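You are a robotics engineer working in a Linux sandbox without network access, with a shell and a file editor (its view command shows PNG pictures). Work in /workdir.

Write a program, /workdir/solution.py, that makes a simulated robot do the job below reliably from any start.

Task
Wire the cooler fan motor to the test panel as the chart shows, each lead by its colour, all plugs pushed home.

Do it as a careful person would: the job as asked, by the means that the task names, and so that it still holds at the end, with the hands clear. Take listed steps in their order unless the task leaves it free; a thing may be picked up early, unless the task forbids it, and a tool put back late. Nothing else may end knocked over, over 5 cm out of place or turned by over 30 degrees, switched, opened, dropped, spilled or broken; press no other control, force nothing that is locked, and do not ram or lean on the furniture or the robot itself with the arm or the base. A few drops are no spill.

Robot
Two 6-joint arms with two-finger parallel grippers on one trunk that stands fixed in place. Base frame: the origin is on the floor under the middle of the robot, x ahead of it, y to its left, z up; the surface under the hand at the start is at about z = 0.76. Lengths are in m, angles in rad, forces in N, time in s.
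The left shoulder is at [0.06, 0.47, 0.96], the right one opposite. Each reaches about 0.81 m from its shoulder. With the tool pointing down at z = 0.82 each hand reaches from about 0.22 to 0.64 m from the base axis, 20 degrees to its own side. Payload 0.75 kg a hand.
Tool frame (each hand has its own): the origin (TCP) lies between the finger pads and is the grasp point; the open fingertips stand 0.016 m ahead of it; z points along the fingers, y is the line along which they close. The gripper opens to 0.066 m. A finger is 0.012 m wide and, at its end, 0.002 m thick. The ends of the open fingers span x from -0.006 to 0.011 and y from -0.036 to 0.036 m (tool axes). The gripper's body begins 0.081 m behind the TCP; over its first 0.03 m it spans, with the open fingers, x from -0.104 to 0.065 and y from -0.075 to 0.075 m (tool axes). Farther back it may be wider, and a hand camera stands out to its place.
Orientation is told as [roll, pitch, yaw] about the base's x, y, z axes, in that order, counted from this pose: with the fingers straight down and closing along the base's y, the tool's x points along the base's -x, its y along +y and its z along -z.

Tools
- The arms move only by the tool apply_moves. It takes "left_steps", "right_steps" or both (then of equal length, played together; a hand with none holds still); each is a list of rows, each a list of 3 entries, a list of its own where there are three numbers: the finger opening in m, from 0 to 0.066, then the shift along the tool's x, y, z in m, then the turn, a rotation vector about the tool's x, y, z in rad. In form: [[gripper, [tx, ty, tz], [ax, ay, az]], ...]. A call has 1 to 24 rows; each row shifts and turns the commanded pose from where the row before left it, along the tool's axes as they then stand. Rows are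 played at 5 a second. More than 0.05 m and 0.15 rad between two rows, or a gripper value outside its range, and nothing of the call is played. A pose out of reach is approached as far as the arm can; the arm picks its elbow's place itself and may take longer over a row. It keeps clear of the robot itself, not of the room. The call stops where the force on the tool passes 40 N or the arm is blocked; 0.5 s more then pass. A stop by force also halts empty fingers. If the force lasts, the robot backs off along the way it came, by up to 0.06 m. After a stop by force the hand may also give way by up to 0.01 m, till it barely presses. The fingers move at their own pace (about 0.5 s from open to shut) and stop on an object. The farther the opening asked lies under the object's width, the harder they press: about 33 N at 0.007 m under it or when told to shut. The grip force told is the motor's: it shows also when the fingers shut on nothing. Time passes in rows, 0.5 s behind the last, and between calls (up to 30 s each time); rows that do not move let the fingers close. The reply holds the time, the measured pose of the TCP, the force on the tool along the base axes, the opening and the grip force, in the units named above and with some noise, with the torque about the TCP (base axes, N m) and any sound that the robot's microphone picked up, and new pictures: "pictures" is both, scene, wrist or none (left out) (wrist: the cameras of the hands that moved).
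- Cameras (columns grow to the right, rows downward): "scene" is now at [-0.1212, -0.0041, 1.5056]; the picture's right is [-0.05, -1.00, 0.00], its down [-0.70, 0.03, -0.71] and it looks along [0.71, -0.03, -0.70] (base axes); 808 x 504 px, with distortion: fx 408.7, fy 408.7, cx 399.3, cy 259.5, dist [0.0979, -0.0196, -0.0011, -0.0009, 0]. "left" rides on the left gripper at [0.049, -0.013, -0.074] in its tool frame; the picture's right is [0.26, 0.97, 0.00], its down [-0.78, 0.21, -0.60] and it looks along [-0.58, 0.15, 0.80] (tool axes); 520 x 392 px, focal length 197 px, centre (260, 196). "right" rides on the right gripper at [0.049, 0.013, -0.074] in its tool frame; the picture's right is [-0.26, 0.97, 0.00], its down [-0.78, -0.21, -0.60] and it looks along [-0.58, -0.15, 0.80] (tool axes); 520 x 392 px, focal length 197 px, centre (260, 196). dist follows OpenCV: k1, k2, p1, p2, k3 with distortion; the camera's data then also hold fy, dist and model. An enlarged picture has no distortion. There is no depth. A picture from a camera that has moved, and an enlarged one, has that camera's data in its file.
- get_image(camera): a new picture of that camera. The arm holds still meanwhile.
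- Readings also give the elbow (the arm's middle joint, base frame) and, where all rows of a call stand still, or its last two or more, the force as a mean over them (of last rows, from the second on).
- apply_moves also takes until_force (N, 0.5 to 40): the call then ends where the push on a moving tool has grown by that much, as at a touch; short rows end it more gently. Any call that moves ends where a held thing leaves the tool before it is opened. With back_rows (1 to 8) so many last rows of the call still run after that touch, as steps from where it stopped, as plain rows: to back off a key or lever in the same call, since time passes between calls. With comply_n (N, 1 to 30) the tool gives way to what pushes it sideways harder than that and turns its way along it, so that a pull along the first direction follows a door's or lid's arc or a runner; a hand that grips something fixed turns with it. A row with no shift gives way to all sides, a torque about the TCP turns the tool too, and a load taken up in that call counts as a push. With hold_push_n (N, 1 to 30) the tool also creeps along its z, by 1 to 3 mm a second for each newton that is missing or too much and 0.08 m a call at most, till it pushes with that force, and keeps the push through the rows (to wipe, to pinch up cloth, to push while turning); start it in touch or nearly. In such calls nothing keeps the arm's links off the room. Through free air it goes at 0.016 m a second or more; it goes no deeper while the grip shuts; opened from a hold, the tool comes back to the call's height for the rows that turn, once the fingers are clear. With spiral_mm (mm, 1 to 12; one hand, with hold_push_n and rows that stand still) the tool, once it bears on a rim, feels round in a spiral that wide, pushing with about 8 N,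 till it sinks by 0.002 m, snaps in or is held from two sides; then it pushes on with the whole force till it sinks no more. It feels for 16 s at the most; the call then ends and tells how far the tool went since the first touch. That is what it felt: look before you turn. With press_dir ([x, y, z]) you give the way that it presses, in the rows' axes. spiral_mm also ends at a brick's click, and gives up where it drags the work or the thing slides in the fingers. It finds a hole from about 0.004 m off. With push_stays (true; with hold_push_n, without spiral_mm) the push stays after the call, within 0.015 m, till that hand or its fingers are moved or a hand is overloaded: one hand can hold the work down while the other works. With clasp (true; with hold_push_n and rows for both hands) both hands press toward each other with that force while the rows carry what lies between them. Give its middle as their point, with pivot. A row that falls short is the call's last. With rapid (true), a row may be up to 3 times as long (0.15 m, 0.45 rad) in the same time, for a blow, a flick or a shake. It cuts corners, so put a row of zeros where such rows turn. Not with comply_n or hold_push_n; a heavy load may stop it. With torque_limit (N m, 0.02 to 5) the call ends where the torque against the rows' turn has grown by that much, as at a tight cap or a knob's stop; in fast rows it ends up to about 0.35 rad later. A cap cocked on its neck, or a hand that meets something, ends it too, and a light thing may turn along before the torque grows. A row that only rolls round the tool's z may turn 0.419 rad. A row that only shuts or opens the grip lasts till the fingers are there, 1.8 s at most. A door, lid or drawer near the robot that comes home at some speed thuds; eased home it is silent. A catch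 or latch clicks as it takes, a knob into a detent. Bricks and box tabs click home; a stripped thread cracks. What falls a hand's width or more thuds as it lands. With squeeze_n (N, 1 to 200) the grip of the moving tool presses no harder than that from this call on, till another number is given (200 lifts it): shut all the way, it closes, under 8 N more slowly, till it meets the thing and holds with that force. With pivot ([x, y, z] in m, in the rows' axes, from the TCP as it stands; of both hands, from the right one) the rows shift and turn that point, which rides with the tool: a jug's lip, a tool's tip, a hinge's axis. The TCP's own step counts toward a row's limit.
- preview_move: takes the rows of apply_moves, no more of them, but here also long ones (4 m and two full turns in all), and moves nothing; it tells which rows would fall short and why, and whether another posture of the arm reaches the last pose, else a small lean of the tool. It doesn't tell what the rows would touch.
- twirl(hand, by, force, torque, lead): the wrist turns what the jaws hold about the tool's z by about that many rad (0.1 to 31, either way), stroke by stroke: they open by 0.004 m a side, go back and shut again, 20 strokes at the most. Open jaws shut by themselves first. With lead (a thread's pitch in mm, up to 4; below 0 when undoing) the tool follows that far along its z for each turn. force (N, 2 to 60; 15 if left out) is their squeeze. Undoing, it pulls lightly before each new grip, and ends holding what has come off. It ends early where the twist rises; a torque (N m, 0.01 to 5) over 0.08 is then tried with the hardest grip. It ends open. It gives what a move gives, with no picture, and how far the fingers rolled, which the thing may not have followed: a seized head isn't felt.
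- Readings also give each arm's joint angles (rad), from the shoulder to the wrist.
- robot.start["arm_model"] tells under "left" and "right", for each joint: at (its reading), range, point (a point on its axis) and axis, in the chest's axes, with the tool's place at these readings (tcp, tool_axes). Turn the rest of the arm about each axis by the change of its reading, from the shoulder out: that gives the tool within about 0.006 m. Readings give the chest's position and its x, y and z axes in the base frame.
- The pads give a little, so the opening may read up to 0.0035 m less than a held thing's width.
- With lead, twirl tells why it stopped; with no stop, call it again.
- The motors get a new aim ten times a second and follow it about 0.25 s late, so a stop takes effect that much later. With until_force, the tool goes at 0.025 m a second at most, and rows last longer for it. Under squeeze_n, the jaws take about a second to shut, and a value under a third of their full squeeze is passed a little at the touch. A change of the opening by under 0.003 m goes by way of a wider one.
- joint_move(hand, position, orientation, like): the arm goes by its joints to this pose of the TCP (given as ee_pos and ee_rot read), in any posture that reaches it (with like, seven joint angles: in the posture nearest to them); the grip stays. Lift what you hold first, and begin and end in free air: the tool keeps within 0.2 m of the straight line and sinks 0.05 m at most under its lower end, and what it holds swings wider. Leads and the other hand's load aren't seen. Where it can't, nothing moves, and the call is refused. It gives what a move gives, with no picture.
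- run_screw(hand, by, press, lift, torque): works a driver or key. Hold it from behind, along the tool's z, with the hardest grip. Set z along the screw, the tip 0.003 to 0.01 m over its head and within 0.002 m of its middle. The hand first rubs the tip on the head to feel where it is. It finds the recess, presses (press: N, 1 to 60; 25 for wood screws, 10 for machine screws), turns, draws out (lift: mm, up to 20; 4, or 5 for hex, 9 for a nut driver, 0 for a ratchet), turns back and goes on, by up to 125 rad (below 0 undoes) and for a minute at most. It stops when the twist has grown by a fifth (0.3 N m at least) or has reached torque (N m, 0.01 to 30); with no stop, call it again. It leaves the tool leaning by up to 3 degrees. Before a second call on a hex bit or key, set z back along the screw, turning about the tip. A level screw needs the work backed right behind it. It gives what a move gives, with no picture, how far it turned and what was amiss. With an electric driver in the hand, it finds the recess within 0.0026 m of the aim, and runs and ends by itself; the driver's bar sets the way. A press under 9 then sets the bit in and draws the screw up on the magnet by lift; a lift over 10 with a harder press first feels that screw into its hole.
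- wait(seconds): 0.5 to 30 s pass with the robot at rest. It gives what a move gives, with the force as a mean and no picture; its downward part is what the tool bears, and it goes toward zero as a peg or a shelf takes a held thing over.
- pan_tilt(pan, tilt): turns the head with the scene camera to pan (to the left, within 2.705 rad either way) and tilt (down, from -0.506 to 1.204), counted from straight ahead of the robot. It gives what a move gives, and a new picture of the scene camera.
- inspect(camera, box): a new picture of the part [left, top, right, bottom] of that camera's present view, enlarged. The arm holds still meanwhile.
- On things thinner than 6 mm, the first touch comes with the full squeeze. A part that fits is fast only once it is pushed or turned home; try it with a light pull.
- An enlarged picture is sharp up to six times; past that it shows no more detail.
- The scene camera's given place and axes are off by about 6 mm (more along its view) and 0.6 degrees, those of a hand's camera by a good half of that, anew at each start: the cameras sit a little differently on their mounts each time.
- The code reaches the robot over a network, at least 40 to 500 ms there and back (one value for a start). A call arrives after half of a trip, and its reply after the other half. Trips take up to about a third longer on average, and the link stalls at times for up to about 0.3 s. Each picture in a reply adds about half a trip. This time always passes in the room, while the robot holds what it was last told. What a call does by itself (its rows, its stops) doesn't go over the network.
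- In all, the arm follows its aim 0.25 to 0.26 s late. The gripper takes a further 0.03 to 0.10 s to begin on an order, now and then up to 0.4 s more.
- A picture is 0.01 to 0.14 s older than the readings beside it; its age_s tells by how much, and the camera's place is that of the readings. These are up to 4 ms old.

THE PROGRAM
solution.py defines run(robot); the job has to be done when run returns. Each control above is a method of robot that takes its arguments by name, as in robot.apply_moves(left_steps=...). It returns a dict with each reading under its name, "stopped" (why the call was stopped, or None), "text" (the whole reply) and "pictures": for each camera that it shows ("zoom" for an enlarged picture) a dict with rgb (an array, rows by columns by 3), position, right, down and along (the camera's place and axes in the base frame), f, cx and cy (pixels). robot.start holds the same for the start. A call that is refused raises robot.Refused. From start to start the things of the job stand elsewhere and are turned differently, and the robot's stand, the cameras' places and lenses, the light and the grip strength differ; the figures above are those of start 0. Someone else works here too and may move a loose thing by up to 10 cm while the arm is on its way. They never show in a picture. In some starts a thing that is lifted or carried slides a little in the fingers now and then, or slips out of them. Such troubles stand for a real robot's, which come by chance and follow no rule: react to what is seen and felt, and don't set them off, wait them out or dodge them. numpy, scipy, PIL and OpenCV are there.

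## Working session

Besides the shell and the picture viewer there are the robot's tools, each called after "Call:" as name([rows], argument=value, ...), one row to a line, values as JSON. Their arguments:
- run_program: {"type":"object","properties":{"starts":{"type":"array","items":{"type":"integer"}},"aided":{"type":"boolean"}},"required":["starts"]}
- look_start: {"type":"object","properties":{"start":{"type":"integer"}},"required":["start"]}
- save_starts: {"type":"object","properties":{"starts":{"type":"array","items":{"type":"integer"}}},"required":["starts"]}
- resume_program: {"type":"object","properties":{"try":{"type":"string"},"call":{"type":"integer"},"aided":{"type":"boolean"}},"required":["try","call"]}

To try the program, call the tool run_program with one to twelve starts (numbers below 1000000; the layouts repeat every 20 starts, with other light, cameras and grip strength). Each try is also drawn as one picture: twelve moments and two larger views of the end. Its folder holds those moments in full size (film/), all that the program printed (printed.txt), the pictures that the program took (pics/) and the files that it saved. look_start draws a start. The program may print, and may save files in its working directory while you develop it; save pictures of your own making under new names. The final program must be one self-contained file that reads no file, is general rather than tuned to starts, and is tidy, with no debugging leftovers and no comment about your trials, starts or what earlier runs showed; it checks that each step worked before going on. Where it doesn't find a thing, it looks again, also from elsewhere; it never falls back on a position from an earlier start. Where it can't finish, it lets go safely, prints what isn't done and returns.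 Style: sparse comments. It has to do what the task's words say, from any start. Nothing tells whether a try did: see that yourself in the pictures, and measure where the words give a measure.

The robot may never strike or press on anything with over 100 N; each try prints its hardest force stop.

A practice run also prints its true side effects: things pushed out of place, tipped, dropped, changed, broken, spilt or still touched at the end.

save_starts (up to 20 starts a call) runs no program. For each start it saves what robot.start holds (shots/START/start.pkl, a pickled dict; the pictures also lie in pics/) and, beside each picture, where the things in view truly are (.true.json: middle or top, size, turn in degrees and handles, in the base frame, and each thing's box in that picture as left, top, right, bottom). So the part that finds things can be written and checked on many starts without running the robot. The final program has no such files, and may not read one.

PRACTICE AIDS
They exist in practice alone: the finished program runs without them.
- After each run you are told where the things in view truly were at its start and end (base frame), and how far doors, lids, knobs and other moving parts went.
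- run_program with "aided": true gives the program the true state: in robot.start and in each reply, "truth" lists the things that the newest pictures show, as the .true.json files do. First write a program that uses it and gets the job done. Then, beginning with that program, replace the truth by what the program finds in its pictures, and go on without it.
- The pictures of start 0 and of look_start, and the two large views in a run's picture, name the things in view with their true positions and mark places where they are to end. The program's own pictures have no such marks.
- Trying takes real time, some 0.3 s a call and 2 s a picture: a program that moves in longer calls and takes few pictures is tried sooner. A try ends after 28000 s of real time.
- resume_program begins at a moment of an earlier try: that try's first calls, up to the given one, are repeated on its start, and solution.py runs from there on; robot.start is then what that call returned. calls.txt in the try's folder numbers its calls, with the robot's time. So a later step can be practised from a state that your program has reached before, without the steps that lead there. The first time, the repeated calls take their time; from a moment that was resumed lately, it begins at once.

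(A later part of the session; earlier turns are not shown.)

View /workdir/pics/a.png

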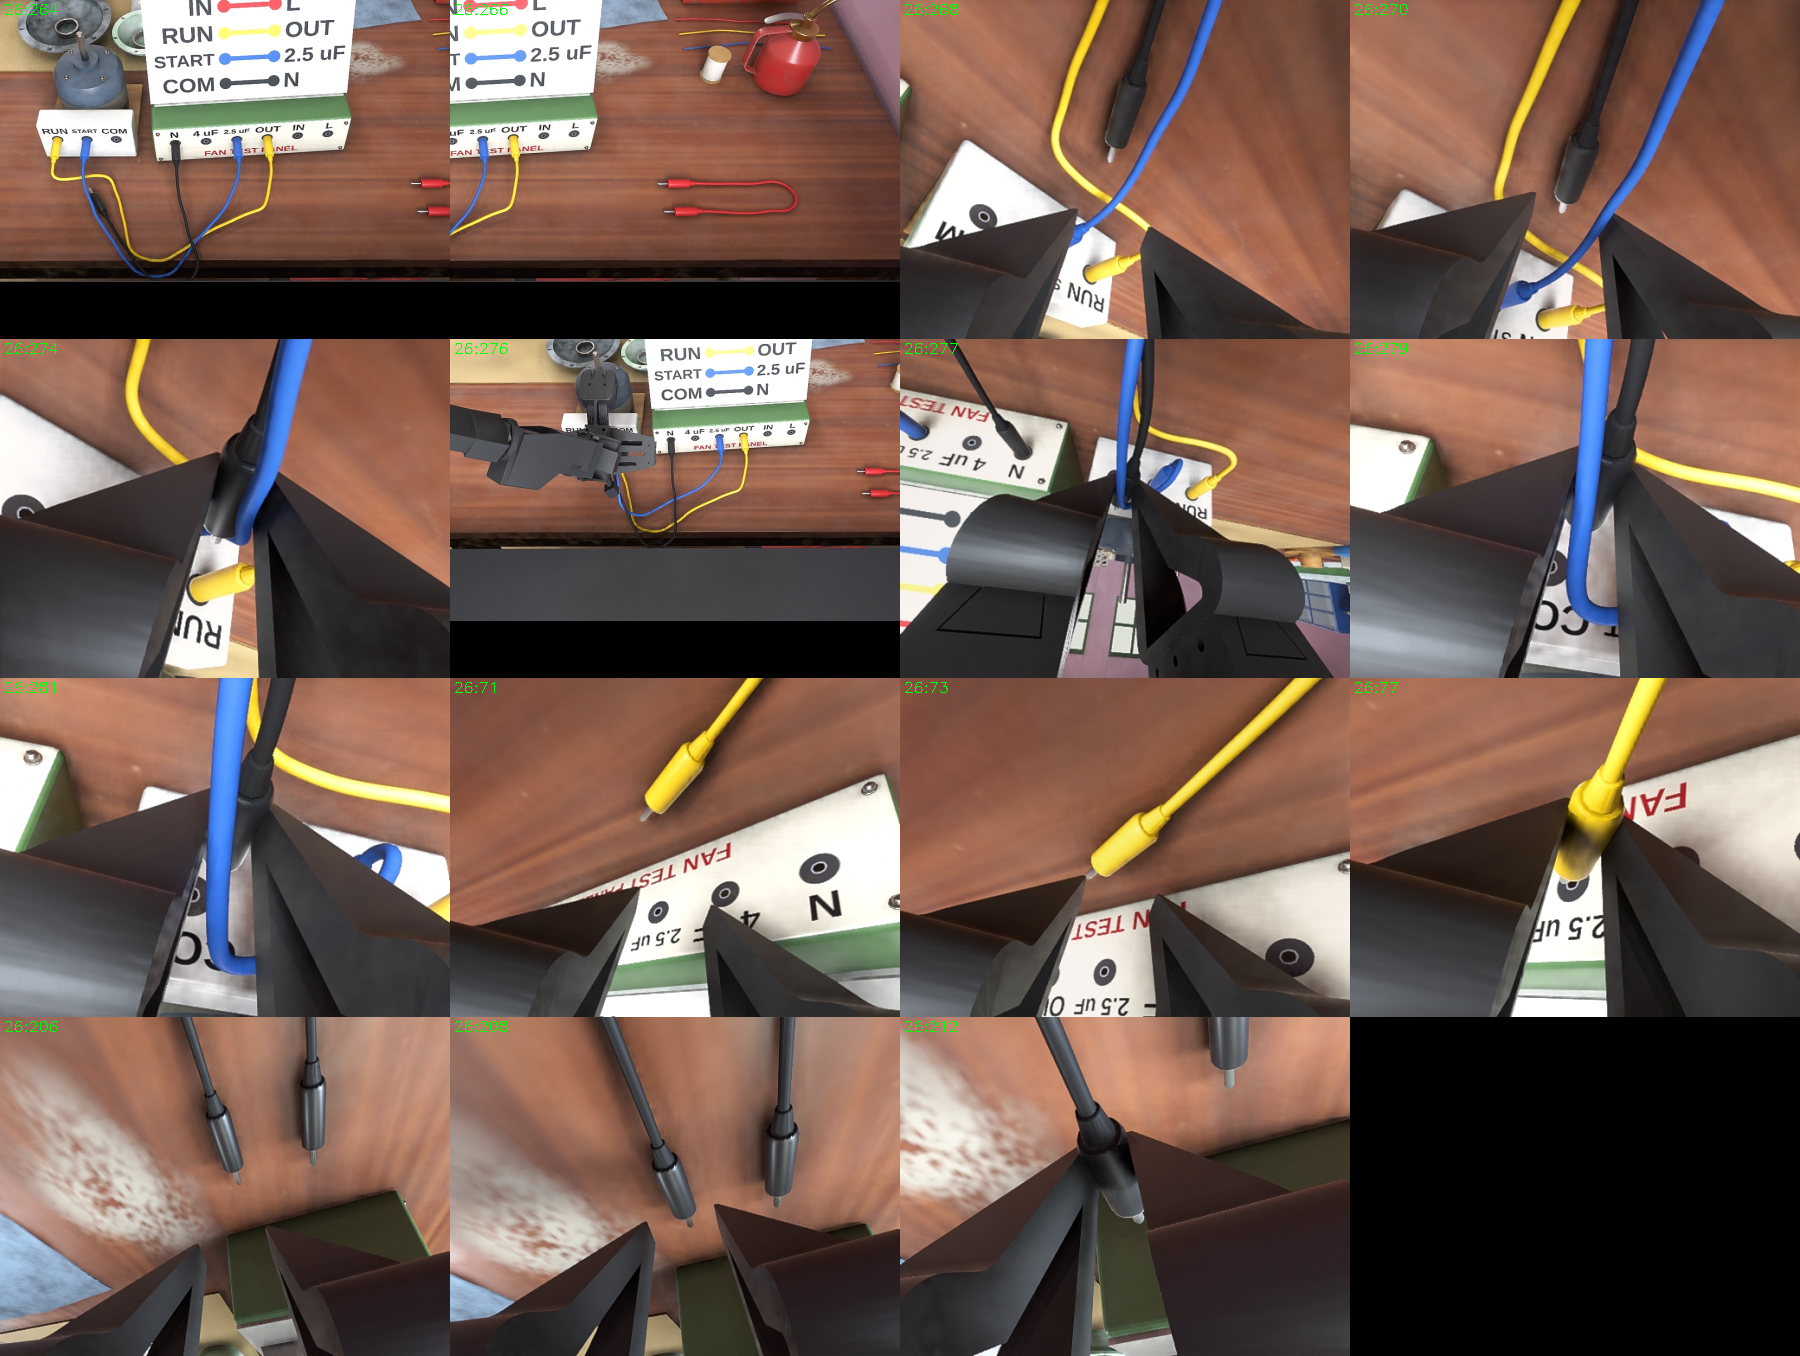

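```bash
cd /workdir; ls; wc -l src/*.py dev/*.py; cat src/a_base.py
```

```text
__pycache__
dev
pics
runs
shots
solution.py
src
src_014
start0
tools_view.py
tools_view2.py
   351 src/a_base.py
   310 src/b_vision.py
   279 src/c_motion.py
   264 src/d_plan.py
   271 src/e_job.py
    13 dev/a1.py
    30 dev/a10.py
     8 dev/a11.py
    15 dev/a2.py
    12 dev/a3.py
    21 dev/a4.py
    21 dev/a5.py
    16 dev/a6.py
     8 dev/a7.py
    15 dev/a8.py
    17 dev/a9.py
    22 dev/b1.py
     9 dev/b2.py
    13 dev/ds.py
    21 dev/ds2.py
    35 dev/e1.py
    42 dev/e2.py
    15 dev/e3.py
    53 dev/e4.py
    29 dev/e5.py
    21 dev/e6.py
    15 dev/e7.py
    47 dev/e8.py
     5 dev/ed.py
    10 dev/end.py
    13 dev/exp1.py
    19 dev/exp2.py
    11 dev/ext.py
    10 dev/f1.py
    57 dev/fake.py
    28 dev/fk.py
    23 dev/g1.py
    17 dev/g2.py
    10 dev/h1.py
    30 dev/kin.py
    13 dev/lay.py
    19 dev/lay2.py
     8 dev/leads.py
    21 dev/lg.py
    55 dev/lib0.py
    10 dev/mont.py
    16 dev/p1.py
    15 dev/pu.py
    14 dev/pu2.py
    28 dev/rp.py
    24 dev/t1.py
    26 dev/t2.py
    20 dev/t3.py
    31 dev/t4.py
    21 dev/t5.py
    19 dev/t6.py
     8 dev/t7.py
    25 dev/t8.py
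    36 dev/t9.py
    80 dev/tail.py
    19 dev/tk.py
    21 dev/tk2.py
    13 dev/tp1.py
    15 dev/tp2.py
    28 dev/tp3.py
    29 dev/tplan.py
    47 dev/tv1.py
    33 dev/vis0.py
  2900 total
"""Wires the cooler fan motor to the test panel with four banana leads."""
from collections import namedtuple
from itertools import combinations, product

import cv2
import numpy as np
from scipy.spatial.transform import Rotation

# Leads in working order: the two sockets of each, and its length between the plugs.
CHART = {'yellow': ('RUN', 'OUT'), 'blue': ('START', '2.5 uF'), 'black': ('N', 'COM'), 'red': ('IN', 'L')}
LENGTH = {'yellow': 0.47, 'blue': 0.39, 'red': 0.29, 'black': 0.32}
ROWS = {'panel': (('N', '4 uF', '2.5 uF', 'OUT', 'IN', 'L'), 0.042), 'motor': (('RUN', 'START', 'COM'), 0.040)}
OWNER = {name: unit for unit, (names, _) in ROWS.items() for name in names}
COLOUR = {name: colour for colour, names in CHART.items() for name in names}

TABLE, SOCKET_Z, DISC = 0.76, 0.802, 0.0075
# A plug, measured from the middle of its body.
RADIUS, HALF, TIP, BOOT = 0.00585, 0.0148, 0.0293, 0.024
HANDS = ('left', 'right')
SIDE = {'left': 1, 'right': -1}
EYE = {hand: np.array([0.049, -0.013 * SIDE[hand], -0.074]) for hand in HANDS}
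UP = np.array([0.0, 0.0, 1.0])
DOWNWARD = np.diag([-1.0, 1.0, -1.0])

Plug = namedtuple('Plug', 'centre axis score')


class Setback(Exception):
    """A step did not work; the job goes on from a new look."""


def norm(v):
    return np.linalg.norm(v, axis=-1)


def unit(v):
    return v / np.maximum(norm(v), 1e-12)[..., None]


def ramp(v, low, high):
    return np.clip((v - low) / (high - low), 0, 1)


def spin(vector):
    vector = np.asarray(vector, float)
    return Rotation.from_rotvec(vector.reshape(-1, 3)).as_matrix().reshape(vector.shape + (3,))


def unspin(matrix):
    return Rotation.from_matrix(matrix.reshape(-1, 3, 3)).as_rotvec().reshape(matrix.shape[:-1])


def flip(matrix):
    return np.swapaxes(matrix, -1, -2)


def apply(matrix, v):
    return (matrix @ np.asarray(v)[..., None])[..., 0]


def heading(yaw):
    return np.stack([np.cos(yaw), np.sin(yaw), np.zeros_like(yaw)], -1)


def bearing(v):
    return np.arctan2(v[..., 1], v[..., 0])


def stance(yaw, tilt, roll=0.0):
    """Tool axes with the fingers leaning by tilt toward yaw, then rolled about that heading."""
    return (spin(np.multiply.outer(yaw, UP)) @ spin(np.multiply.outer(roll, [1.0, 0, 0]))
            @ spin(np.multiply.outer(tilt, [0, -1.0, 0])) @ DOWNWARD)


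def between(a, b):
    """The least rotation that takes direction a to direction b."""
    across = np.cross(a, b)
    return spin(unit(across) * np.arctan2(norm(across), np.sum(a * b, -1))[..., None])


class Arm:
    """Kinematics of one arm; every method takes batches."""
    JOINTS = [0, 1, 3, 4, 5, 6]

    def __init__(self, start, hand):
        model = start['arm_model'][hand]
        chest = np.array(start['chest position'])
        self.at, self.range, self.point, self.axis = (
            np.array(model[key], float)[self.JOINTS] for key in ('at', 'range', 'point', 'axis'))
        self.point += chest
        self.axis = unit(self.axis)
        self.tcp = np.array(model['tcp']) + chest
        self.axes = Rotation.from_matrix(np.array(model['tool_axes']).T).as_matrix()
        self.shoulder, elbow, wrist = self.point[[1, 2, 4]]
        upper, fore = elbow - self.shoulder, wrist - elbow
        self.upper, self.fore, self.hand = norm(upper), norm(fore), norm(self.tcp - wrist)
        self.azimuth = bearing(wrist - self.shoulder)
        self.slopes = [np.arctan2(v[2], v @ heading(self.azimuth)) for v in (upper, fore)]

    def forward(self, q):
        """TCP, tool axes, and each joint's point and axis."""
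        turns = spin(self.axis * (q - self.at)[..., None])
        rot, shift = np.broadcast_to(np.eye(3), q.shape[:-1] + (3, 3)), 0.0
        points, axes = [], []
        for j in range(6):
            points.append(rot @ self.point[j] + shift)
            axes.append(rot @ self.axis[j])
            rot = rot @ turns[..., j, :, :]
            shift = points[-1] - rot @ self.point[j]
        return rot @ self.tcp + shift, rot @ self.axes, np.stack(points, -2), np.stack(axes, -2)

    def pose(self, q):
        return self.forward(q)[:2]

    def jacobian(self, q):
        p, _, points, axes = self.forward(q)
        return flip(np.concatenate([np.cross(axes, p[..., None, :] - points), axes], -1))

    def inverse(self, p, rot, branch=1):
        """Joint angles with the wrist bent to the side given by branch (1 or -1)."""
        v = p - self.hand * rot[..., 2] - self.shoulder
        far, rise = norm(v), np.arctan2(v[..., 2], norm(v[..., :2]))
        a, b = self.upper, self.fore
        upper = rise + np.arccos(np.clip((a * a + far ** 2 - b * b) / (2 * a * far), -1, 1)) - self.slopes[0]
        fore = rise - np.arccos(np.clip((b * b + far ** 2 - a * a) / (2 * b * far), -1, 1)) - self.slopes[1]
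        q = np.zeros(v.shape[:-1] + (6,))
        q[..., :3] = self.at[:3] + np.stack([self.axis[0, 2] * (bearing(v) - self.azimuth), -upper, upper - fore], -1)
        _, straight, _, axes = self.forward(q)
        basis = np.stack([axes[..., 3, :], axes[..., 4, :], np.cross(axes[..., 3, :], axes[..., 4, :])], -1)
        m = flip(basis) @ rot @ flip(straight) @ basis
        q[..., 3] = np.arctan2(branch * m[..., 1, 0], -branch * m[..., 2, 0])
        q[..., 4] = branch * np.arctan2(np.hypot(m[..., 1, 0], m[..., 2, 0]), m[..., 0, 0])
        q[..., 5] = np.arctan2(branch * m[..., 0, 1], branch * m[..., 0, 2])
        return q

    def nearest(self, p, rot, like):
        options = np.array([self.inverse(p, rot, branch) for branch in (1, -1)])
        options[..., [3, 5]] += 2 * np.pi * np.round((like - options)[..., [3, 5]] / (2 * np.pi))
        return np.where((norm(options[0] - like) <= norm(options[1] - like))[..., None], options[0], options[1])

    def through(self, points, q):
        """Keeps the wrist angles of q and solves the first three joints for these TCP points."""
        q = q.copy()
        for _ in range(7):
            jac = self.jacobian(q)[..., :3, :3]
            step = apply(flip(jac) @ np.linalg.inv(jac @ flip(jac) + 1e-4 * np.eye(3)), points - self.pose(q)[0])
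            q[..., :3] += np.clip(step, -0.4, 0.4)
        return q

    def bend(self, q):
        return q[..., 2] - self.at[2] + self.slopes[0] - self.slopes[1]

    def slack(self, q):
        """How far, in rad, the joints are from their stops and the elbow from straight."""
        stops = np.minimum(q - self.range[:, 0], self.range[:, 1] - q).min(-1)
        return np.minimum(stops, self.bend(q) - 0.3)

    def loads(self, q):
        """Relative gravity torques at the joints."""
        p, _, points, axes = self.forward(q)
        masses = np.stack([points[..., 2, :], points[..., 4, :], (p + points[..., 4, :]) / 2], -2)
        weights = np.array([[0, 0, 0], [0.8, 0.6, 0.9], [0, 1.2, 1.8], [0, 0, 8], [0, 0, 8], [0, 0, 0]])
        levers = weights @ masses - weights.sum(1)[:, None] * points
        return np.sum(axes * np.cross(levers, -UP), -1)


class View:
    """A picture with its camera; hand and q tell the arm that it rides on."""

    def __init__(self, picture, hand=None, q=None, opening=0.0):
        self.hand, self.q, self.opening, self.tool = hand, q, opening, None
        self.image = picture['rgb'].astype(np.float32)
        self.f, self.middle = picture['f'], np.array([picture['cx'], picture['cy']])
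        axes = Rotation.from_matrix(np.array([picture[key] for key in ('right', 'down', 'along')])).as_matrix()
        self.told = self.place, self.axes = np.array(picture['position'], float), axes
        self.masks = {}

    def project(self, points, pose=None):
        place, axes = pose or (self.place, self.axes)
        v = (points - place[..., None, :] if pose else points - place) @ flip(axes)
        return self.middle + self.f * v[..., :2] / np.maximum(v[..., 2:], 1e-3)

    def at_height(self, pixels, z):
        rays = np.concatenate([(pixels - self.middle) / self.f, np.ones(pixels.shape[:-1] + (1,))], -1) @ self.axes
        return self.place + rays * (z - self.place[2]) / np.minimum(rays[..., 2:], -1e-3)

    def shows(self, pixels, border=0):
        return np.all((pixels >= border) & (pixels <= np.array(self.image.shape[1::-1]) - 1 - border), -1)

    def scale(self, point):
        """Pixels per metre at a point."""
        return self.f / max((point - self.place) @ self.axes[2], 0.01)

    def behind_fingers(self, points, margin=0.0):
        if self.hand is None:
            return np.zeros(points.shape[:-1], bool)
        p, rot = self.tool
        eye, local = (self.place - p) @ rot, (points - p) @ rot
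        share = np.linspace(0.04, 0.105, 27) / norm(local - eye)[..., None]
        x, y, z = np.moveaxis(eye + np.minimum(share, 1)[..., None] * (local - eye)[..., None, :], -1, 0)
        return np.any((np.abs(y) > max(self.opening / 2, RADIUS + 0.0001) - margin) & (z < 0.017 + margin)
                      & (np.abs(x - 0.002) < 0.007 + margin + 0.2 * (0.016 - z)), -1)

    def mask(self, colour):
        if colour not in self.masks:
            self.masks[colour] = likeness(cv2.GaussianBlur(self.image, (0, 0), 0.7), colour)
        return self.masks[colour]


class World:
    """Kalman filter over the errors of the cameras and arms and the poses of motor and panel."""
    WANDER = np.array([0.002, 0.002, 0.002, 0.004, 0.004, 0.004])

    def __init__(self, arms):
        self.arms = arms
        spreads = {'scene': [0.006] * 3 + [0.011] * 3, 'panel': [0.1, 0.1, 0.3], 'motor': [0.1, 0.1, 0.3]}
        for hand in HANDS:
            spreads[hand, 'offset'] = [0.015] * 3 + [0.035] * 3
            spreads[hand, 'flex'] = [1e-6] + [0.008] * 4 + [1e-6]
            spreads[hand, 'wander'] = self.WANDER
            spreads[hand, 'mount'] = [0.0035] * 3 + [0.005] * 3
        ends = np.cumsum([len(s) for s in spreads.values()])
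        self.part = {key: slice(end - len(s), end) for (key, s), end in zip(spreads.items(), ends)}
        self.cov = np.diag(np.concatenate(list(spreads.values())) ** 2)
        self.x = np.zeros(len(self.cov))
        self.last = {hand: arm.at for hand, arm in arms.items()}

    def memory(self, hand, q):
        return np.exp(-norm(q - self.last[hand]) / 0.4)

    def error(self, hand, q, x=None):
        """True joint angles less the readings q."""
        x = self.x if x is None else x
        offset, flex, wander = (x[..., self.part[hand, key]] for key in ('offset', 'flex', 'wander'))
        return offset + flex * self.arms[hand].loads(q) + wander * self.memory(hand, q)[..., None]

    def tool(self, hand, q, x=None):
        return self.arms[hand].pose(q + self.error(hand, q, x))

    def camera(self, view, x):
        place, axes = view.told
        if view.hand is None:
            shift = x[..., self.part['scene']]
            return place + shift[..., :3], axes @ flip(spin(shift[..., 3:]))
        mount = x[..., self.part[view.hand, 'mount']]
        p0, rot0 = self.arms[view.hand].pose(view.q)
        p, rot = self.tool(view.hand, view.q, x)
        return p + apply(rot, (place - p0) @ rot0 + mount[..., :3]), axes @ rot0 @ flip(rot @ spin(mount[..., 3:]))

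    def settle(self, view):
        view.place, view.axes = self.camera(view, self.x)
        if view.hand:
            view.tool = self.tool(view.hand, view.q)
        return view

    def frame(self, name):
        """Middle of the socket row, the direction into its face, and the direction to the left."""
        x, y, yaw = self.x[self.part[OWNER.get(name, name)]]
        return np.array([x, y, SOCKET_Z]), heading(yaw), heading(yaw + np.pi / 2)

    def socket(self, name, x=None):
        pose = (self.x if x is None else x)[..., self.part[OWNER[name]]]
        names, pitch = ROWS[OWNER[name]]
        along = pitch * ((len(names) - 1) / 2 - names.index(name))
        return pose * [1, 1, 0] + SOCKET_Z * UP + along * heading(pose[..., 2] + np.pi / 2)

    def loosen(self, name, spread):
        part = self.part[name]
        self.cov[part, part] += np.diag(np.square(spread))

    def reset(self, name, pose):
        part = self.part[name]
        self.x[part] = pose
        self.cov[part], self.cov[:, part] = 0, 0
        self.loosen(name, [0.012, 0.012, 0.05])

    def arrive(self, hand, q):
        """What the arm's model misses at one posture fades as the arm moves on."""
        keep, part = self.memory(hand, q), self.part[hand, 'wander']
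        self.x[part] *= keep
        self.cov[part] *= keep
        self.cov[:, part] *= keep
        self.loosen((hand, 'wander'), self.WANDER * np.sqrt(1 - keep ** 2))
        self.last[hand] = q

    def pixels(self, view, names):
        def predict(x):
            points = np.stack([self.socket(name, x) for name in names], -2)
            return view.project(points, self.camera(view, x)).reshape(len(x), -1)
        return predict

    @staticmethod
    def linearise(predict, x):
        values = predict(np.vstack([x, x + 1e-6 * np.eye(len(x))]))
        return values[0], (values[1:] - values[0]).T / 1e-6

    def update(self, predict, seen, noise):
        x = self.x
        for _ in range(4):
            value, jac = self.linearise(predict, x)
            gain = self.cov @ jac.T @ np.linalg.inv(jac @ self.cov @ jac.T + noise ** 2 * np.eye(len(value)))
            x = self.x + gain @ (seen - value + jac @ (x - self.x))
        self.x, self.cov = x, self.cov - gain @ jac @ self.cov
        self.cov = (self.cov + self.cov.T) / 2

    def learn(self, view, found, noise=0.0002):
        """Takes in sockets seen at these pixels."""
        if found:
            names = list(found)
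            noise = max(0.3, noise * view.scale(self.socket(names[0])))
            self.update(self.pixels(view, names), np.ravel([found[name] for name in names]), noise)
            self.settle(view)

    def learn_mount(self, view, point, pixel):
        """Takes in a point of the hand, given in tool axes, seen at this pixel."""
        def predict(x):
            p, rot = self.tool(view.hand, view.q, x)
            return view.project((p + rot @ point)[:, None], self.camera(view, x))[:, 0]
        self.update(predict, pixel, 0.8)

    def match(self, view, blobs, names):
        """The largest consistent pairing of dark discs with these sockets."""
        if not len(blobs) or not names:
            return {}
        mean, jac = self.linearise(self.pixels(view, names), self.x)
        scales = np.array([view.scale(self.socket(name)) for name in names])
        cov = jac @ self.cov @ jac.T + np.diag(np.repeat(np.maximum(0.6, 0.0005 * scales), 2) ** 2)
        sized = np.abs(np.log(blobs[:, 2] / (2 * DISC * scales[:, None]))) < 0.33
        rows = np.arange(2 * len(names)).reshape(-1, 2)

        def distances(mean, cov):
            gaps = blobs[:, :2] - mean.reshape(-1, 1, 2)
            inverse = np.linalg.inv(cov[rows[:, :, None], rows[:, None, :]])
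            return np.where(sized, np.sum(gaps @ inverse * gaps, -1), np.inf)

        best, best_score = {}, 0
        for i, j in np.argwhere(distances(mean, cov) < 16):
            m, c, pairs, score = mean, cov, {}, 0
            while True:
                score += 1 - distances(m, c)[i, j] / 40
                pairs[i] = j
                gain = c[:, rows[i]] @ np.linalg.inv(c[np.ix_(rows[i], rows[i])])
                m, c = m + gain @ (blobs[j, :2] - m[rows[i]]), c - gain @ c[rows[i]] + 1e-6 * np.eye(len(c))
                rest = distances(m, c)
                rest[list(pairs)] = rest[:, list(pairs.values())] = np.inf
                i, j = np.unravel_index(rest.argmin(), rest.shape)
                if rest[i, j] > 16:
                    break
            if score > best_score:
                best, best_score = pairs, score
        return {names[i]: blobs[j, :2] for i, j in best.items()}
```

```bash
cd /workdir; cat src/b_vision.py
```

```text
def sample(image, pixels):
    flat = np.asarray(pixels, np.float32).reshape(-1, pixels.shape[-2], 2)
    values = cv2.remap(image, flat[..., 0], flat[..., 1], cv2.INTER_LINEAR, borderMode=cv2.BORDER_REPLICATE)
    return values.reshape(pixels.shape[:-1] + image.shape[2:])


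def likeness(image, colour):
    """How much each pixel looks like a lead of this colour, from 0 to 1."""
    r, g, b = np.moveaxis(image, -1, 0)
    top = image.max(-1) + 8
    if colour == 'red':
        return ramp((r - 2 * g + b) / (r + g + b + 20), 0.17, 0.33) * ramp((r - b) / top, 0.15, 0.3)
    if colour == 'yellow':
        return ramp((np.minimum(r, g) - b) / top, 0.26, 0.44) * ramp(g / (r + 1), 0.58, 0.7)
    if colour == 'blue':
        return ramp((b - r) / top, 0.15, 0.4)
    tint = (r - b) / (r + b + 25)
    if colour in ('grey', 'dark'):
        return ramp(np.abs(tint), 0.24, 0.12) * (ramp(top, 235, 105) if colour == 'grey' else ramp(top, 140, 65))
    r0, _, b0 = np.moveaxis(cv2.medianBlur(image.astype(np.uint8), 91).astype(np.float32), -1, 0)
    usual, shade = (r0 - b0) / (r0 + b0 + 25), r / (r0 + 1)
    dark = ramp(shade, 0.7, 0.45) * ramp(tint - usual / 2, 0.12, 0.04)
    shiny = ramp(shade, 1.3, 0.9) * ramp(tint - usual / 2, 0.03, -0.04) * ramp(usual, 0.1, 0.2)
    return np.maximum(dark, shiny) * ramp(tint, -0.25, -0.15)


def dark_discs(view):
    """Dark ellipses on a light ground, as rows of column, row and long diameter."""
    grey = cv2.GaussianBlur(view.image.mean(2), (0, 0), 0.6)
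    ground = cv2.morphologyEx(grey, cv2.MORPH_CLOSE, np.ones((41, 41), np.uint8))
    found = []
    for level in (0.7, 0.55, 0.82, 0.9):
        dark = ((grey < level * ground) & (ground > 90)).astype(np.uint8)
        for outline in cv2.findContours(dark, cv2.RETR_CCOMP, cv2.CHAIN_APPROX_NONE)[0]:
            area = -cv2.contourArea(outline, True)
            if not 10 <= len(outline) <= 300 or area < 8:
                continue
            centre, sizes, _ = cv2.fitEllipse(outline)
            solid = cv2.contourArea(cv2.convexHull(outline)) < 1.12 * area + 2
            if solid and min(sizes) > 1 and abs(4 * area / (np.pi * sizes[0] * sizes[1]) - 1) < 0.08:
                if all(np.hypot(centre[0] - u, centre[1] - v) > 3 for u, v, _ in found):
                    found.append((*centre, max(sizes) + 1))
    return np.array(found).reshape(-1, 3)


def find_row(view, blobs, name, free):
    """Searches the whole picture for a unit's row of free sockets; gives its pose and their pixels."""
    names, pitch = ROWS[name]
    points = view.at_height(blobs[:, :2], SOCKET_Z)
    keep = [i for i, p in enumerate(points)
            if norm(p[:2]) < 1 and abs(np.log(blobs[i, 2] / (2 * DISC * view.scale(p)))) < 0.2]
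    blobs, points = blobs[keep], points[keep]
    along = np.array([pitch * ((len(names) - 1) / 2 - names.index(socket)) for socket in free])
    best, best_score = (None, {}), 0
    for a, b, (i, j) in product(points, points, combinations(range(len(free)), 2)):
        step = (a - b) / (along[i] - along[j])
        if abs(norm(step) - 1) < 0.045 and step[1] > 0.6:
            middle = a - along[i] * step
            gaps = norm(middle + along[:, None, None] * step - points)
            score = np.sum(ramp(gaps.min(1), 0.003, 0)) - 5 * abs(norm(step) - 1)
            if score > best_score:
                found = {socket: blobs[gap.argmin(), :2] for socket, gap in zip(free, gaps) if gap.min() < 0.003}
                best, best_score = (np.array([*middle[:2], bearing(step) - np.pi / 2]), found), score
    return best


def edges(view, mask, pixels, normals, reach, width):
    """Along each outward normal: the offset in pixels at which the mask falls off, and how clearly."""
    n, w = int(np.ceil(reach)), max(2, int(round(width)))
    offsets = np.arange(-n - w, n + w) + 0.5
    line = pixels[:, None] + offsets[:, None] * normals[:, None]
    sums = np.pad(np.cumsum(sample(mask, line), 1), ((0, 0), (1, 0)))
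    steps = (2 * sums[:, w:-w] - sums[:, :-2 * w] - sums[:, 2 * w:]) / w
    best = np.argmax(steps - 0.2 * np.abs(np.arange(-n, n + 1)) / n, 1)
    strength = steps[np.arange(len(best)), best] * view.shows(pixels, 3)
    span = 3 if w > 2 else 2
    near = best[:, None] - n + np.arange(-span, span + 0.1, 0.5)
    colours = sample(view.image, pixels[:, None] + near[..., None] * normals[:, None])
    change = colours[:, :1] - colours[:, -1:]
    inside = np.clip(np.sum((colours - colours[:, -1:]) * change, -1) / (np.sum(change ** 2, -1) + 1), 0, 1)
    return best - n - span - 0.25 + 0.5 * inside.sum(1), strength


def fit_disc(view, centre, left, reach):
    """Fits the rim of a partly hidden socket near centre; gives its middle and the share of rim seen."""
    scale = view.scale(centre)
    grey = cv2.GaussianBlur(view.image.min(2), (0, 0), 0.7)
    plane = np.array([left, UP])
    angles = np.linspace(0, 2 * np.pi, 40, endpoint=False)
    ring = np.stack([np.cos(angles), np.sin(angles)], -1) @ plane
    grid = np.arange(-reach, reach + 1e-6, 0.0005)
    places = centre + np.array(list(product(grid, grid))) @ plane
    light = np.percentile(sample(grey, view.project(places[::7, None] + 1.4 * DISC * ring)), 95)
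    dark = ramp(grey, 0.85 * light, 0.45 * light).astype(np.float32)
    inner, deep, outer = (sample(dark, view.project(places[:, None] + k * DISC * ring)) for k in (0.87, 0.7, 1.14))
    centre = places[np.mean(np.maximum(np.minimum(inner, deep) - outer, 0), 1).argmax()]
    for search in (0.0012, 0.0008, 0.0006):
        pixels = view.project(centre + DISC * ring)
        tangents = np.roll(pixels, -1, 0) - np.roll(pixels, 1, 0)
        normals = unit(tangents[:, ::-1] * [1, -1])
        normals *= np.sign(np.sum(normals * (pixels - view.project(centre)), -1))[:, None]
        offsets, strength = edges(view, dark, pixels, normals, max(2, search * scale), 0.0006 * scale)
        weights = (strength > 0.4) / (1 + (offsets / max(1, search * scale / 2)) ** 2)
        jac = normals @ (view.project(centre + 1e-5 * plane) - view.project(centre)).T / 1e-5
        centre = centre + np.linalg.solve(jac.T * weights @ jac + 1e6 * np.eye(2), jac.T * weights @ offsets) @ plane
    return centre, np.mean((strength > 0.4) & (np.abs(offsets) < max(1, 0.0004 * scale)))


def outline(view, centre, axis):
    """Points on a plug's silhouette, and for each a second point that gives the contour's direction."""
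    eye = view.place - centre
    ahead = eye @ axis
    toward = unit(eye - ahead * axis)
    across = np.cross(axis, toward)
    graze = np.arccos(min(0.9, RADIUS / (eye @ toward)))
    stations = []
    for sign in (1, -1):
        stations += [(s, RADIUS, sign * graze, 1e-4, 0, 0) for s in np.linspace(-0.013, 0.0135, 14)]
        stations += [(-HALF - k * (BOOT - HALF), 0.004 - 0.0014 * k, sign * graze, 1e-4, 1.65e-5, 0)
                     for k in np.linspace(0.3, 0.9, 5)]
        hidden_end = sign * ahead < HALF
        arc = np.linspace(-0.9, 0.9, 15) * graze if hidden_end else np.pi + np.linspace(-0.9, 0.9, 15) * (np.pi - graze)
        stations += [(sign * HALF, RADIUS - 0.0003, angle, 0, 0, 0.02) for angle in arc]
    stations = np.array(stations)

    def place(s, r, angle):
        return centre + s[:, None] * axis + r[:, None] * (np.cos(angle)[:, None] * toward + np.sin(angle)[:, None] * across)

    points, beside = place(*stations[:, :3].T), place(*(stations[:, :3] + stations[:, 3:]).T)
    circle = np.linspace(0, 2 * np.pi, 16)
    pixels, clear = view.project(points), np.ones(len(points), bool)
    for rings, own in (([(-HALF, RADIUS), (HALF, RADIUS)], stations[:, 1] > 0.005),
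                       ([(-HALF, 0.0042), (-BOOT, 0.003), (-0.034, 0.003)], stations[:, 1] < 0.005),
                       ([(HALF, 0.002), (TIP, 0.002)], np.full(len(points), ahead < HALF))):
        hull = cv2.convexHull(view.project(np.vstack([place(s + 0 * circle, r + 0 * circle, circle)
                                                      for s, r in rings])).astype(np.float32))
        clear &= own | np.array([cv2.pointPolygonTest(hull, (float(u), float(v)), True) < -1 for u, v in pixels])
    inward = centre + np.clip(stations[:, :1], -BOOT, HALF) * np.where(stations[:, 5:] > 0, 0.5, 1) * axis
    return points[clear], beside[clear], inward[clear]


def fit_plug(view, colour, start, frame, spread):
    """Fits a plug's silhouette. spread holds how far it may lie from start: along the three rows of
    frame (the first is its axis), and in turn toward the other two."""
    centre, axis = start.centre, start.axis
    scale = view.scale(centre)
    prior = np.diag(1 / np.square(spread))
    state = np.zeros(5)
    for search in (0.005, 0.004, 0.003, 0.002, 0.0012, 0.0008, 0.0008):
        points, beside, inward = outline(view, centre, axis)
        seen = ~view.behind_fingers(points)
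        points, beside, inward = points[seen], beside[seen], inward[seen]
        if len(points) < 8:
            return Plug(centre, axis, 0.0)
        pixels = view.project(points)
        normals = unit((view.project(beside) - pixels)[:, ::-1] * [1, -1])
        normals *= np.sign(np.sum(normals * (pixels - view.project(inward)), -1))[:, None]
        offsets, strength = edges(view, view.mask(colour), pixels, normals, max(2, search * scale), 0.0008 * scale)
        lever = ((points - centre) @ axis)[:, None]
        moves = [np.broadcast_to(row, points.shape) for row in frame] + [lever * row for row in frame[1:]]
        jac = np.stack([np.sum((view.project(points + 1e-5 * m) - pixels) * normals, -1) for m in moves], -1) / 1e-5
        noise, step = max(0.6, 0.25 * search * scale), np.zeros(5)
        for k in range(3):
            weights = ramp(strength, 0.2, 0.5) / (noise ** 2 * (1 + 3 * (k == 0)) + (offsets - jac @ step) ** 2)
            step = np.linalg.solve(jac.T * weights @ jac + prior, jac.T * weights @ offsets - prior @ state)
        state += step
        centre, axis = start.centre + state[:3] @ frame, unit(start.axis + state[3:] @ frame[1:])
    return Plug(centre, axis, np.mean((strength > 0.3) & (np.abs(offsets - jac @ step) < max(1, 0.0004 * scale))))


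def level_frame(axis):
    left = unit(np.cross(UP, axis))
    return np.array([axis, left, np.cross(axis, left)])


def patch(s, t):
    return np.array(list(product(s, t)), float) * 0.001


# Where a lying plug shows its colour and where it does not, in its own axes.
STENCIL = [(patch(np.arange(-12, 13, 4), (-4, -2, 0, 2, 4)), 1.0), (patch((-28, -25, -22, -19), (0,)), 0.3),
           (patch(np.arange(-12, 13, 4), (-10.5, 10.5)), -0.7), (patch((22, 25), (-4, 0, 4)), -0.6),
           (patch((-27, -24), (-7, 7)), -0.3)]


def lying_plugs(view, colour, low, high):
    """Plugs of this colour that lie on the table between the corners low and high, the clearest first."""
    z = TABLE + RADIUS
    xs, ys = (np.arange(a - 0.03, b + 0.03, 0.001) for a, b in zip(low[:2], high[:2]))
    grid = np.stack(np.meshgrid(xs, ys, z), -1)[:, :, 0]
    pixels = view.project(grid)
    top = sample(view.mask(colour), pixels) * view.shows(pixels).astype(np.float32)
    thick, wide = cv2.blur(top, (9, 9)), cv2.blur(top, (41, 41))
    likely = (thick > 0.55) & (wide < 0.6) & np.all((grid[..., :2] > low[:2]) & (grid[..., :2] < high[:2]), -1)
    likely = likely[::2, ::2]
    likely[likely] = ~view.behind_fingers(grid[::2, ::2][likely], 0.003)
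    cells = np.argwhere(likely)[:20000, ::-1] * 2.0
    if not len(cells):
        return []
    yaws = np.radians(np.arange(0, 360, 10))
    offsets = np.vstack([points for points, _ in STENCIL]) * 1000
    weights = np.concatenate([np.full(len(points), weight / len(points)) for points, weight in STENCIL])
    scores = np.array([sample(top, cells[:, None] + offsets @ spin(yaw * UP)[:2, :2].T) @ weights for yaw in yaws])
    plugs = []
    for _ in range(8):
        k, i = np.unravel_index(scores.argmax(), scores.shape)
        if scores[k, i] < 0.62:
            break
        guess = Plug(grid[int(cells[i, 1]), int(cells[i, 0])], heading(yaws[k]), scores[k, i])
        gaps = (cells - cells[i]) @ level_frame(guess.axis)[:2, :2].T
        scores[:, (np.abs(gaps[:, 0]) < 24) & (np.abs(gaps[:, 1]) < 8)] = 0
        plug = fit_plug(view, colour, guess, level_frame(guess.axis), [0.004, 0.004, 1e-5, 0.15, 0.01])
        if plug.score > 0.4:
            plugs.append(plug._replace(score=(plug.score + guess.score / 1.3) / 2))
    return sorted(plugs, key=lambda plug: -plug.score)


def propped(view, colour, plug):
    """Fits a lying plug again, allowing for a stiff wire that holds its tail off the table."""
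    fits, ray = [], plug.centre - view.place
    for dip in (0, 0.14, 0.28, 0.42, -0.14):
        axis = np.cos(dip) * unit(plug.axis * [1, 1, 0]) - np.sin(dip) * UP
        height = TABLE + max(RADIUS * np.cos(dip) + HALF * abs(np.sin(dip)), 0.002 + TIP * np.sin(dip))
        start = Plug(view.place + ray * (height - view.place[2]) / ray[2], axis, 0)
        fits.append(fit_plug(view, colour, start, level_frame(axis), [0.004, 0.004, 0.001, 0.15, 0.06 if dip else 0.02]))
    best = max(fits, key=lambda fit: fit.score - 0.25 * abs(fit.axis[2]))
    return best if best.score > plug.score + 0.06 else plug


def held_plug(view, colour, guess):
    """Finds the plug between the fingers; guess and result are in tool axes."""
    p, rot = view.tool
    looks = ('grey', 'dark') if colour == 'black' else (colour,)
    frame = np.array([guess.axis, [0, 1, 0], np.cross(guess.axis, [0, 1, 0])]) @ rot.T
    start = Plug(p + rot @ guess.centre, frame[0], 0)
    same = [fit_plug(view, look, start, frame, [0.003, 0.001, 0.002, 0.02, 0.025]) for look in looks]
    fits = [(fit.score + 0.08, fit) for fit in same]
    for slide, pitch, look in product((0, -0.005, 0.005, -0.011, 0.011), (0, -0.2, 0.2, -0.45, 0.45), looks):
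        if max(fit.score for _, fit in fits) > 0.85:
            break
        axis = rot @ spin([0, pitch, 0]) @ guess.axis
        frame = np.array([axis, rot[:, 1], np.cross(axis, rot[:, 1])])
        start = Plug(p + rot @ guess.centre + slide * axis, axis, 0)
        fit = fit_plug(view, look, start, frame, [0.006, 0.001, 0.002, 0.02, 0.15])
        fits.append((fit.score - 0.1 * abs(pitch) - 3 * abs(slide), fit))
    best = max(fits, key=lambda pair: pair[0])[1]
    return Plug((best.centre - p) @ rot, best.axis @ rot, best.score)


def fingertip(views, side):
    """The corner of an open finger in tool axes, its pixel, and how clearly the views show it."""
    corner = np.array([0.0084, side * 0.0334, 0.016])
    p, rot = views[0].tool
    pixel, *ends = views[0].project(p + (corner + np.array([[0, 0, 0], [-5, 0, 0], [1, 2.3 * side, -5]]) / 1000) @ rot.T)
    ways = unit(ends - pixel)
    grid = pixel + np.array(list(product(np.arange(-25, 25.1, 0.5), repeat=2)))
    total = 0
    for view, (way, other) in product(views, (ways, ways[::-1])):
        bright, out = np.log(view.image.max(2) + 20), 1.2 * unit(way * (way @ other) - other)
        line = grid[:, None] + np.arange(2.0, 14)[:, None] * way
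        total = total + np.clip(sample(bright, line + out) - sample(bright, line - out), -0.3, 1).mean(1)
    return corner, grid[total.argmax()], total.max() / (2 * len(views))


class TableMap:
    """What the head camera shows of the table, as maps with cells of 2 mm."""
    CELL, LOW, HIGH = 0.002, np.array([0.12, -0.7]), np.array([0.8, 0.7])

    def __init__(self, views, hidden):
        self.view = views[0]
        xs, ys = (np.arange(a, b, self.CELL) for a, b in zip(self.LOW, self.HIGH))
        self.grid = np.stack(np.meshgrid(xs, ys, TABLE + 0.002, indexing='ij'), -1)[:, :, 0]
        self.leads = {colour: np.zeros(self.grid.shape[:2], bool) for colour in CHART}
        self.bare = np.zeros(self.grid.shape[:2], bool)
        for view in views:
            pixels = view.project(self.grid)
            shown = view.shows(pixels)
            top = sample(cv2.GaussianBlur(view.image, (0, 0), 1), pixels) + 5
            tint = np.log(top[..., :2] / top[..., 1:])
            wood = shown & (tint[..., 0] > 0.2) & (tint[..., 1] > 0)
            if wood.any():
                usual, light = np.median(tint[wood], 0), np.median(top[wood][:, 0])
                self.bare |= shown & (norm(tint - usual) < 0.3) & (top[..., 0] > 0.45 * light)
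            for colour in CHART:
                self.leads[colour] |= shown & (sample(view.mask(colour), pixels) > 0.5)
        disc = cv2.getStructuringElement(cv2.MORPH_ELLIPSE, (11, 11))
        solid = cv2.morphologyEx((~self.bare).astype(np.uint8), cv2.MORPH_OPEN, disc) > 0
        shade = cv2.resize(hidden(self.grid[2::5, 2::5], 0.012).astype(np.uint8), self.bare.shape[::-1]) > 0
        self.things = solid & ~shade & (self.grid[..., 0] > 0.24)
        for mask in self.leads.values():
            mask &= ~solid & ~shade

    def at(self, layer, points):
        cells = np.clip(np.round((points[..., :2] - self.LOW) / self.CELL).astype(int), 0, np.array(layer.shape) - 1)
        return layer[cells[..., 0], cells[..., 1]]

    def around(self, points):
        """The share of bare table on a ring round each point."""
        return self.at(self.bare, points[..., None, :] + 0.03 * heading(np.linspace(0, 6, 22))).mean(-1)

    def room(self, taken):
        return cv2.distanceTransform((~taken).astype(np.uint8), cv2.DIST_L2, 3) * self.CELL

    def may_be_filled(self, points):
        """Whether something standing on the table could reach up to these points."""
        eye = self.view.place
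        behind = eye + (points - eye) * (TABLE - eye[2]) / (points[..., 2:] - eye[2])
        return self.at(self.things, points) & self.at(self.things, behind) & self.at(self.things, (points + behind) / 2)
```

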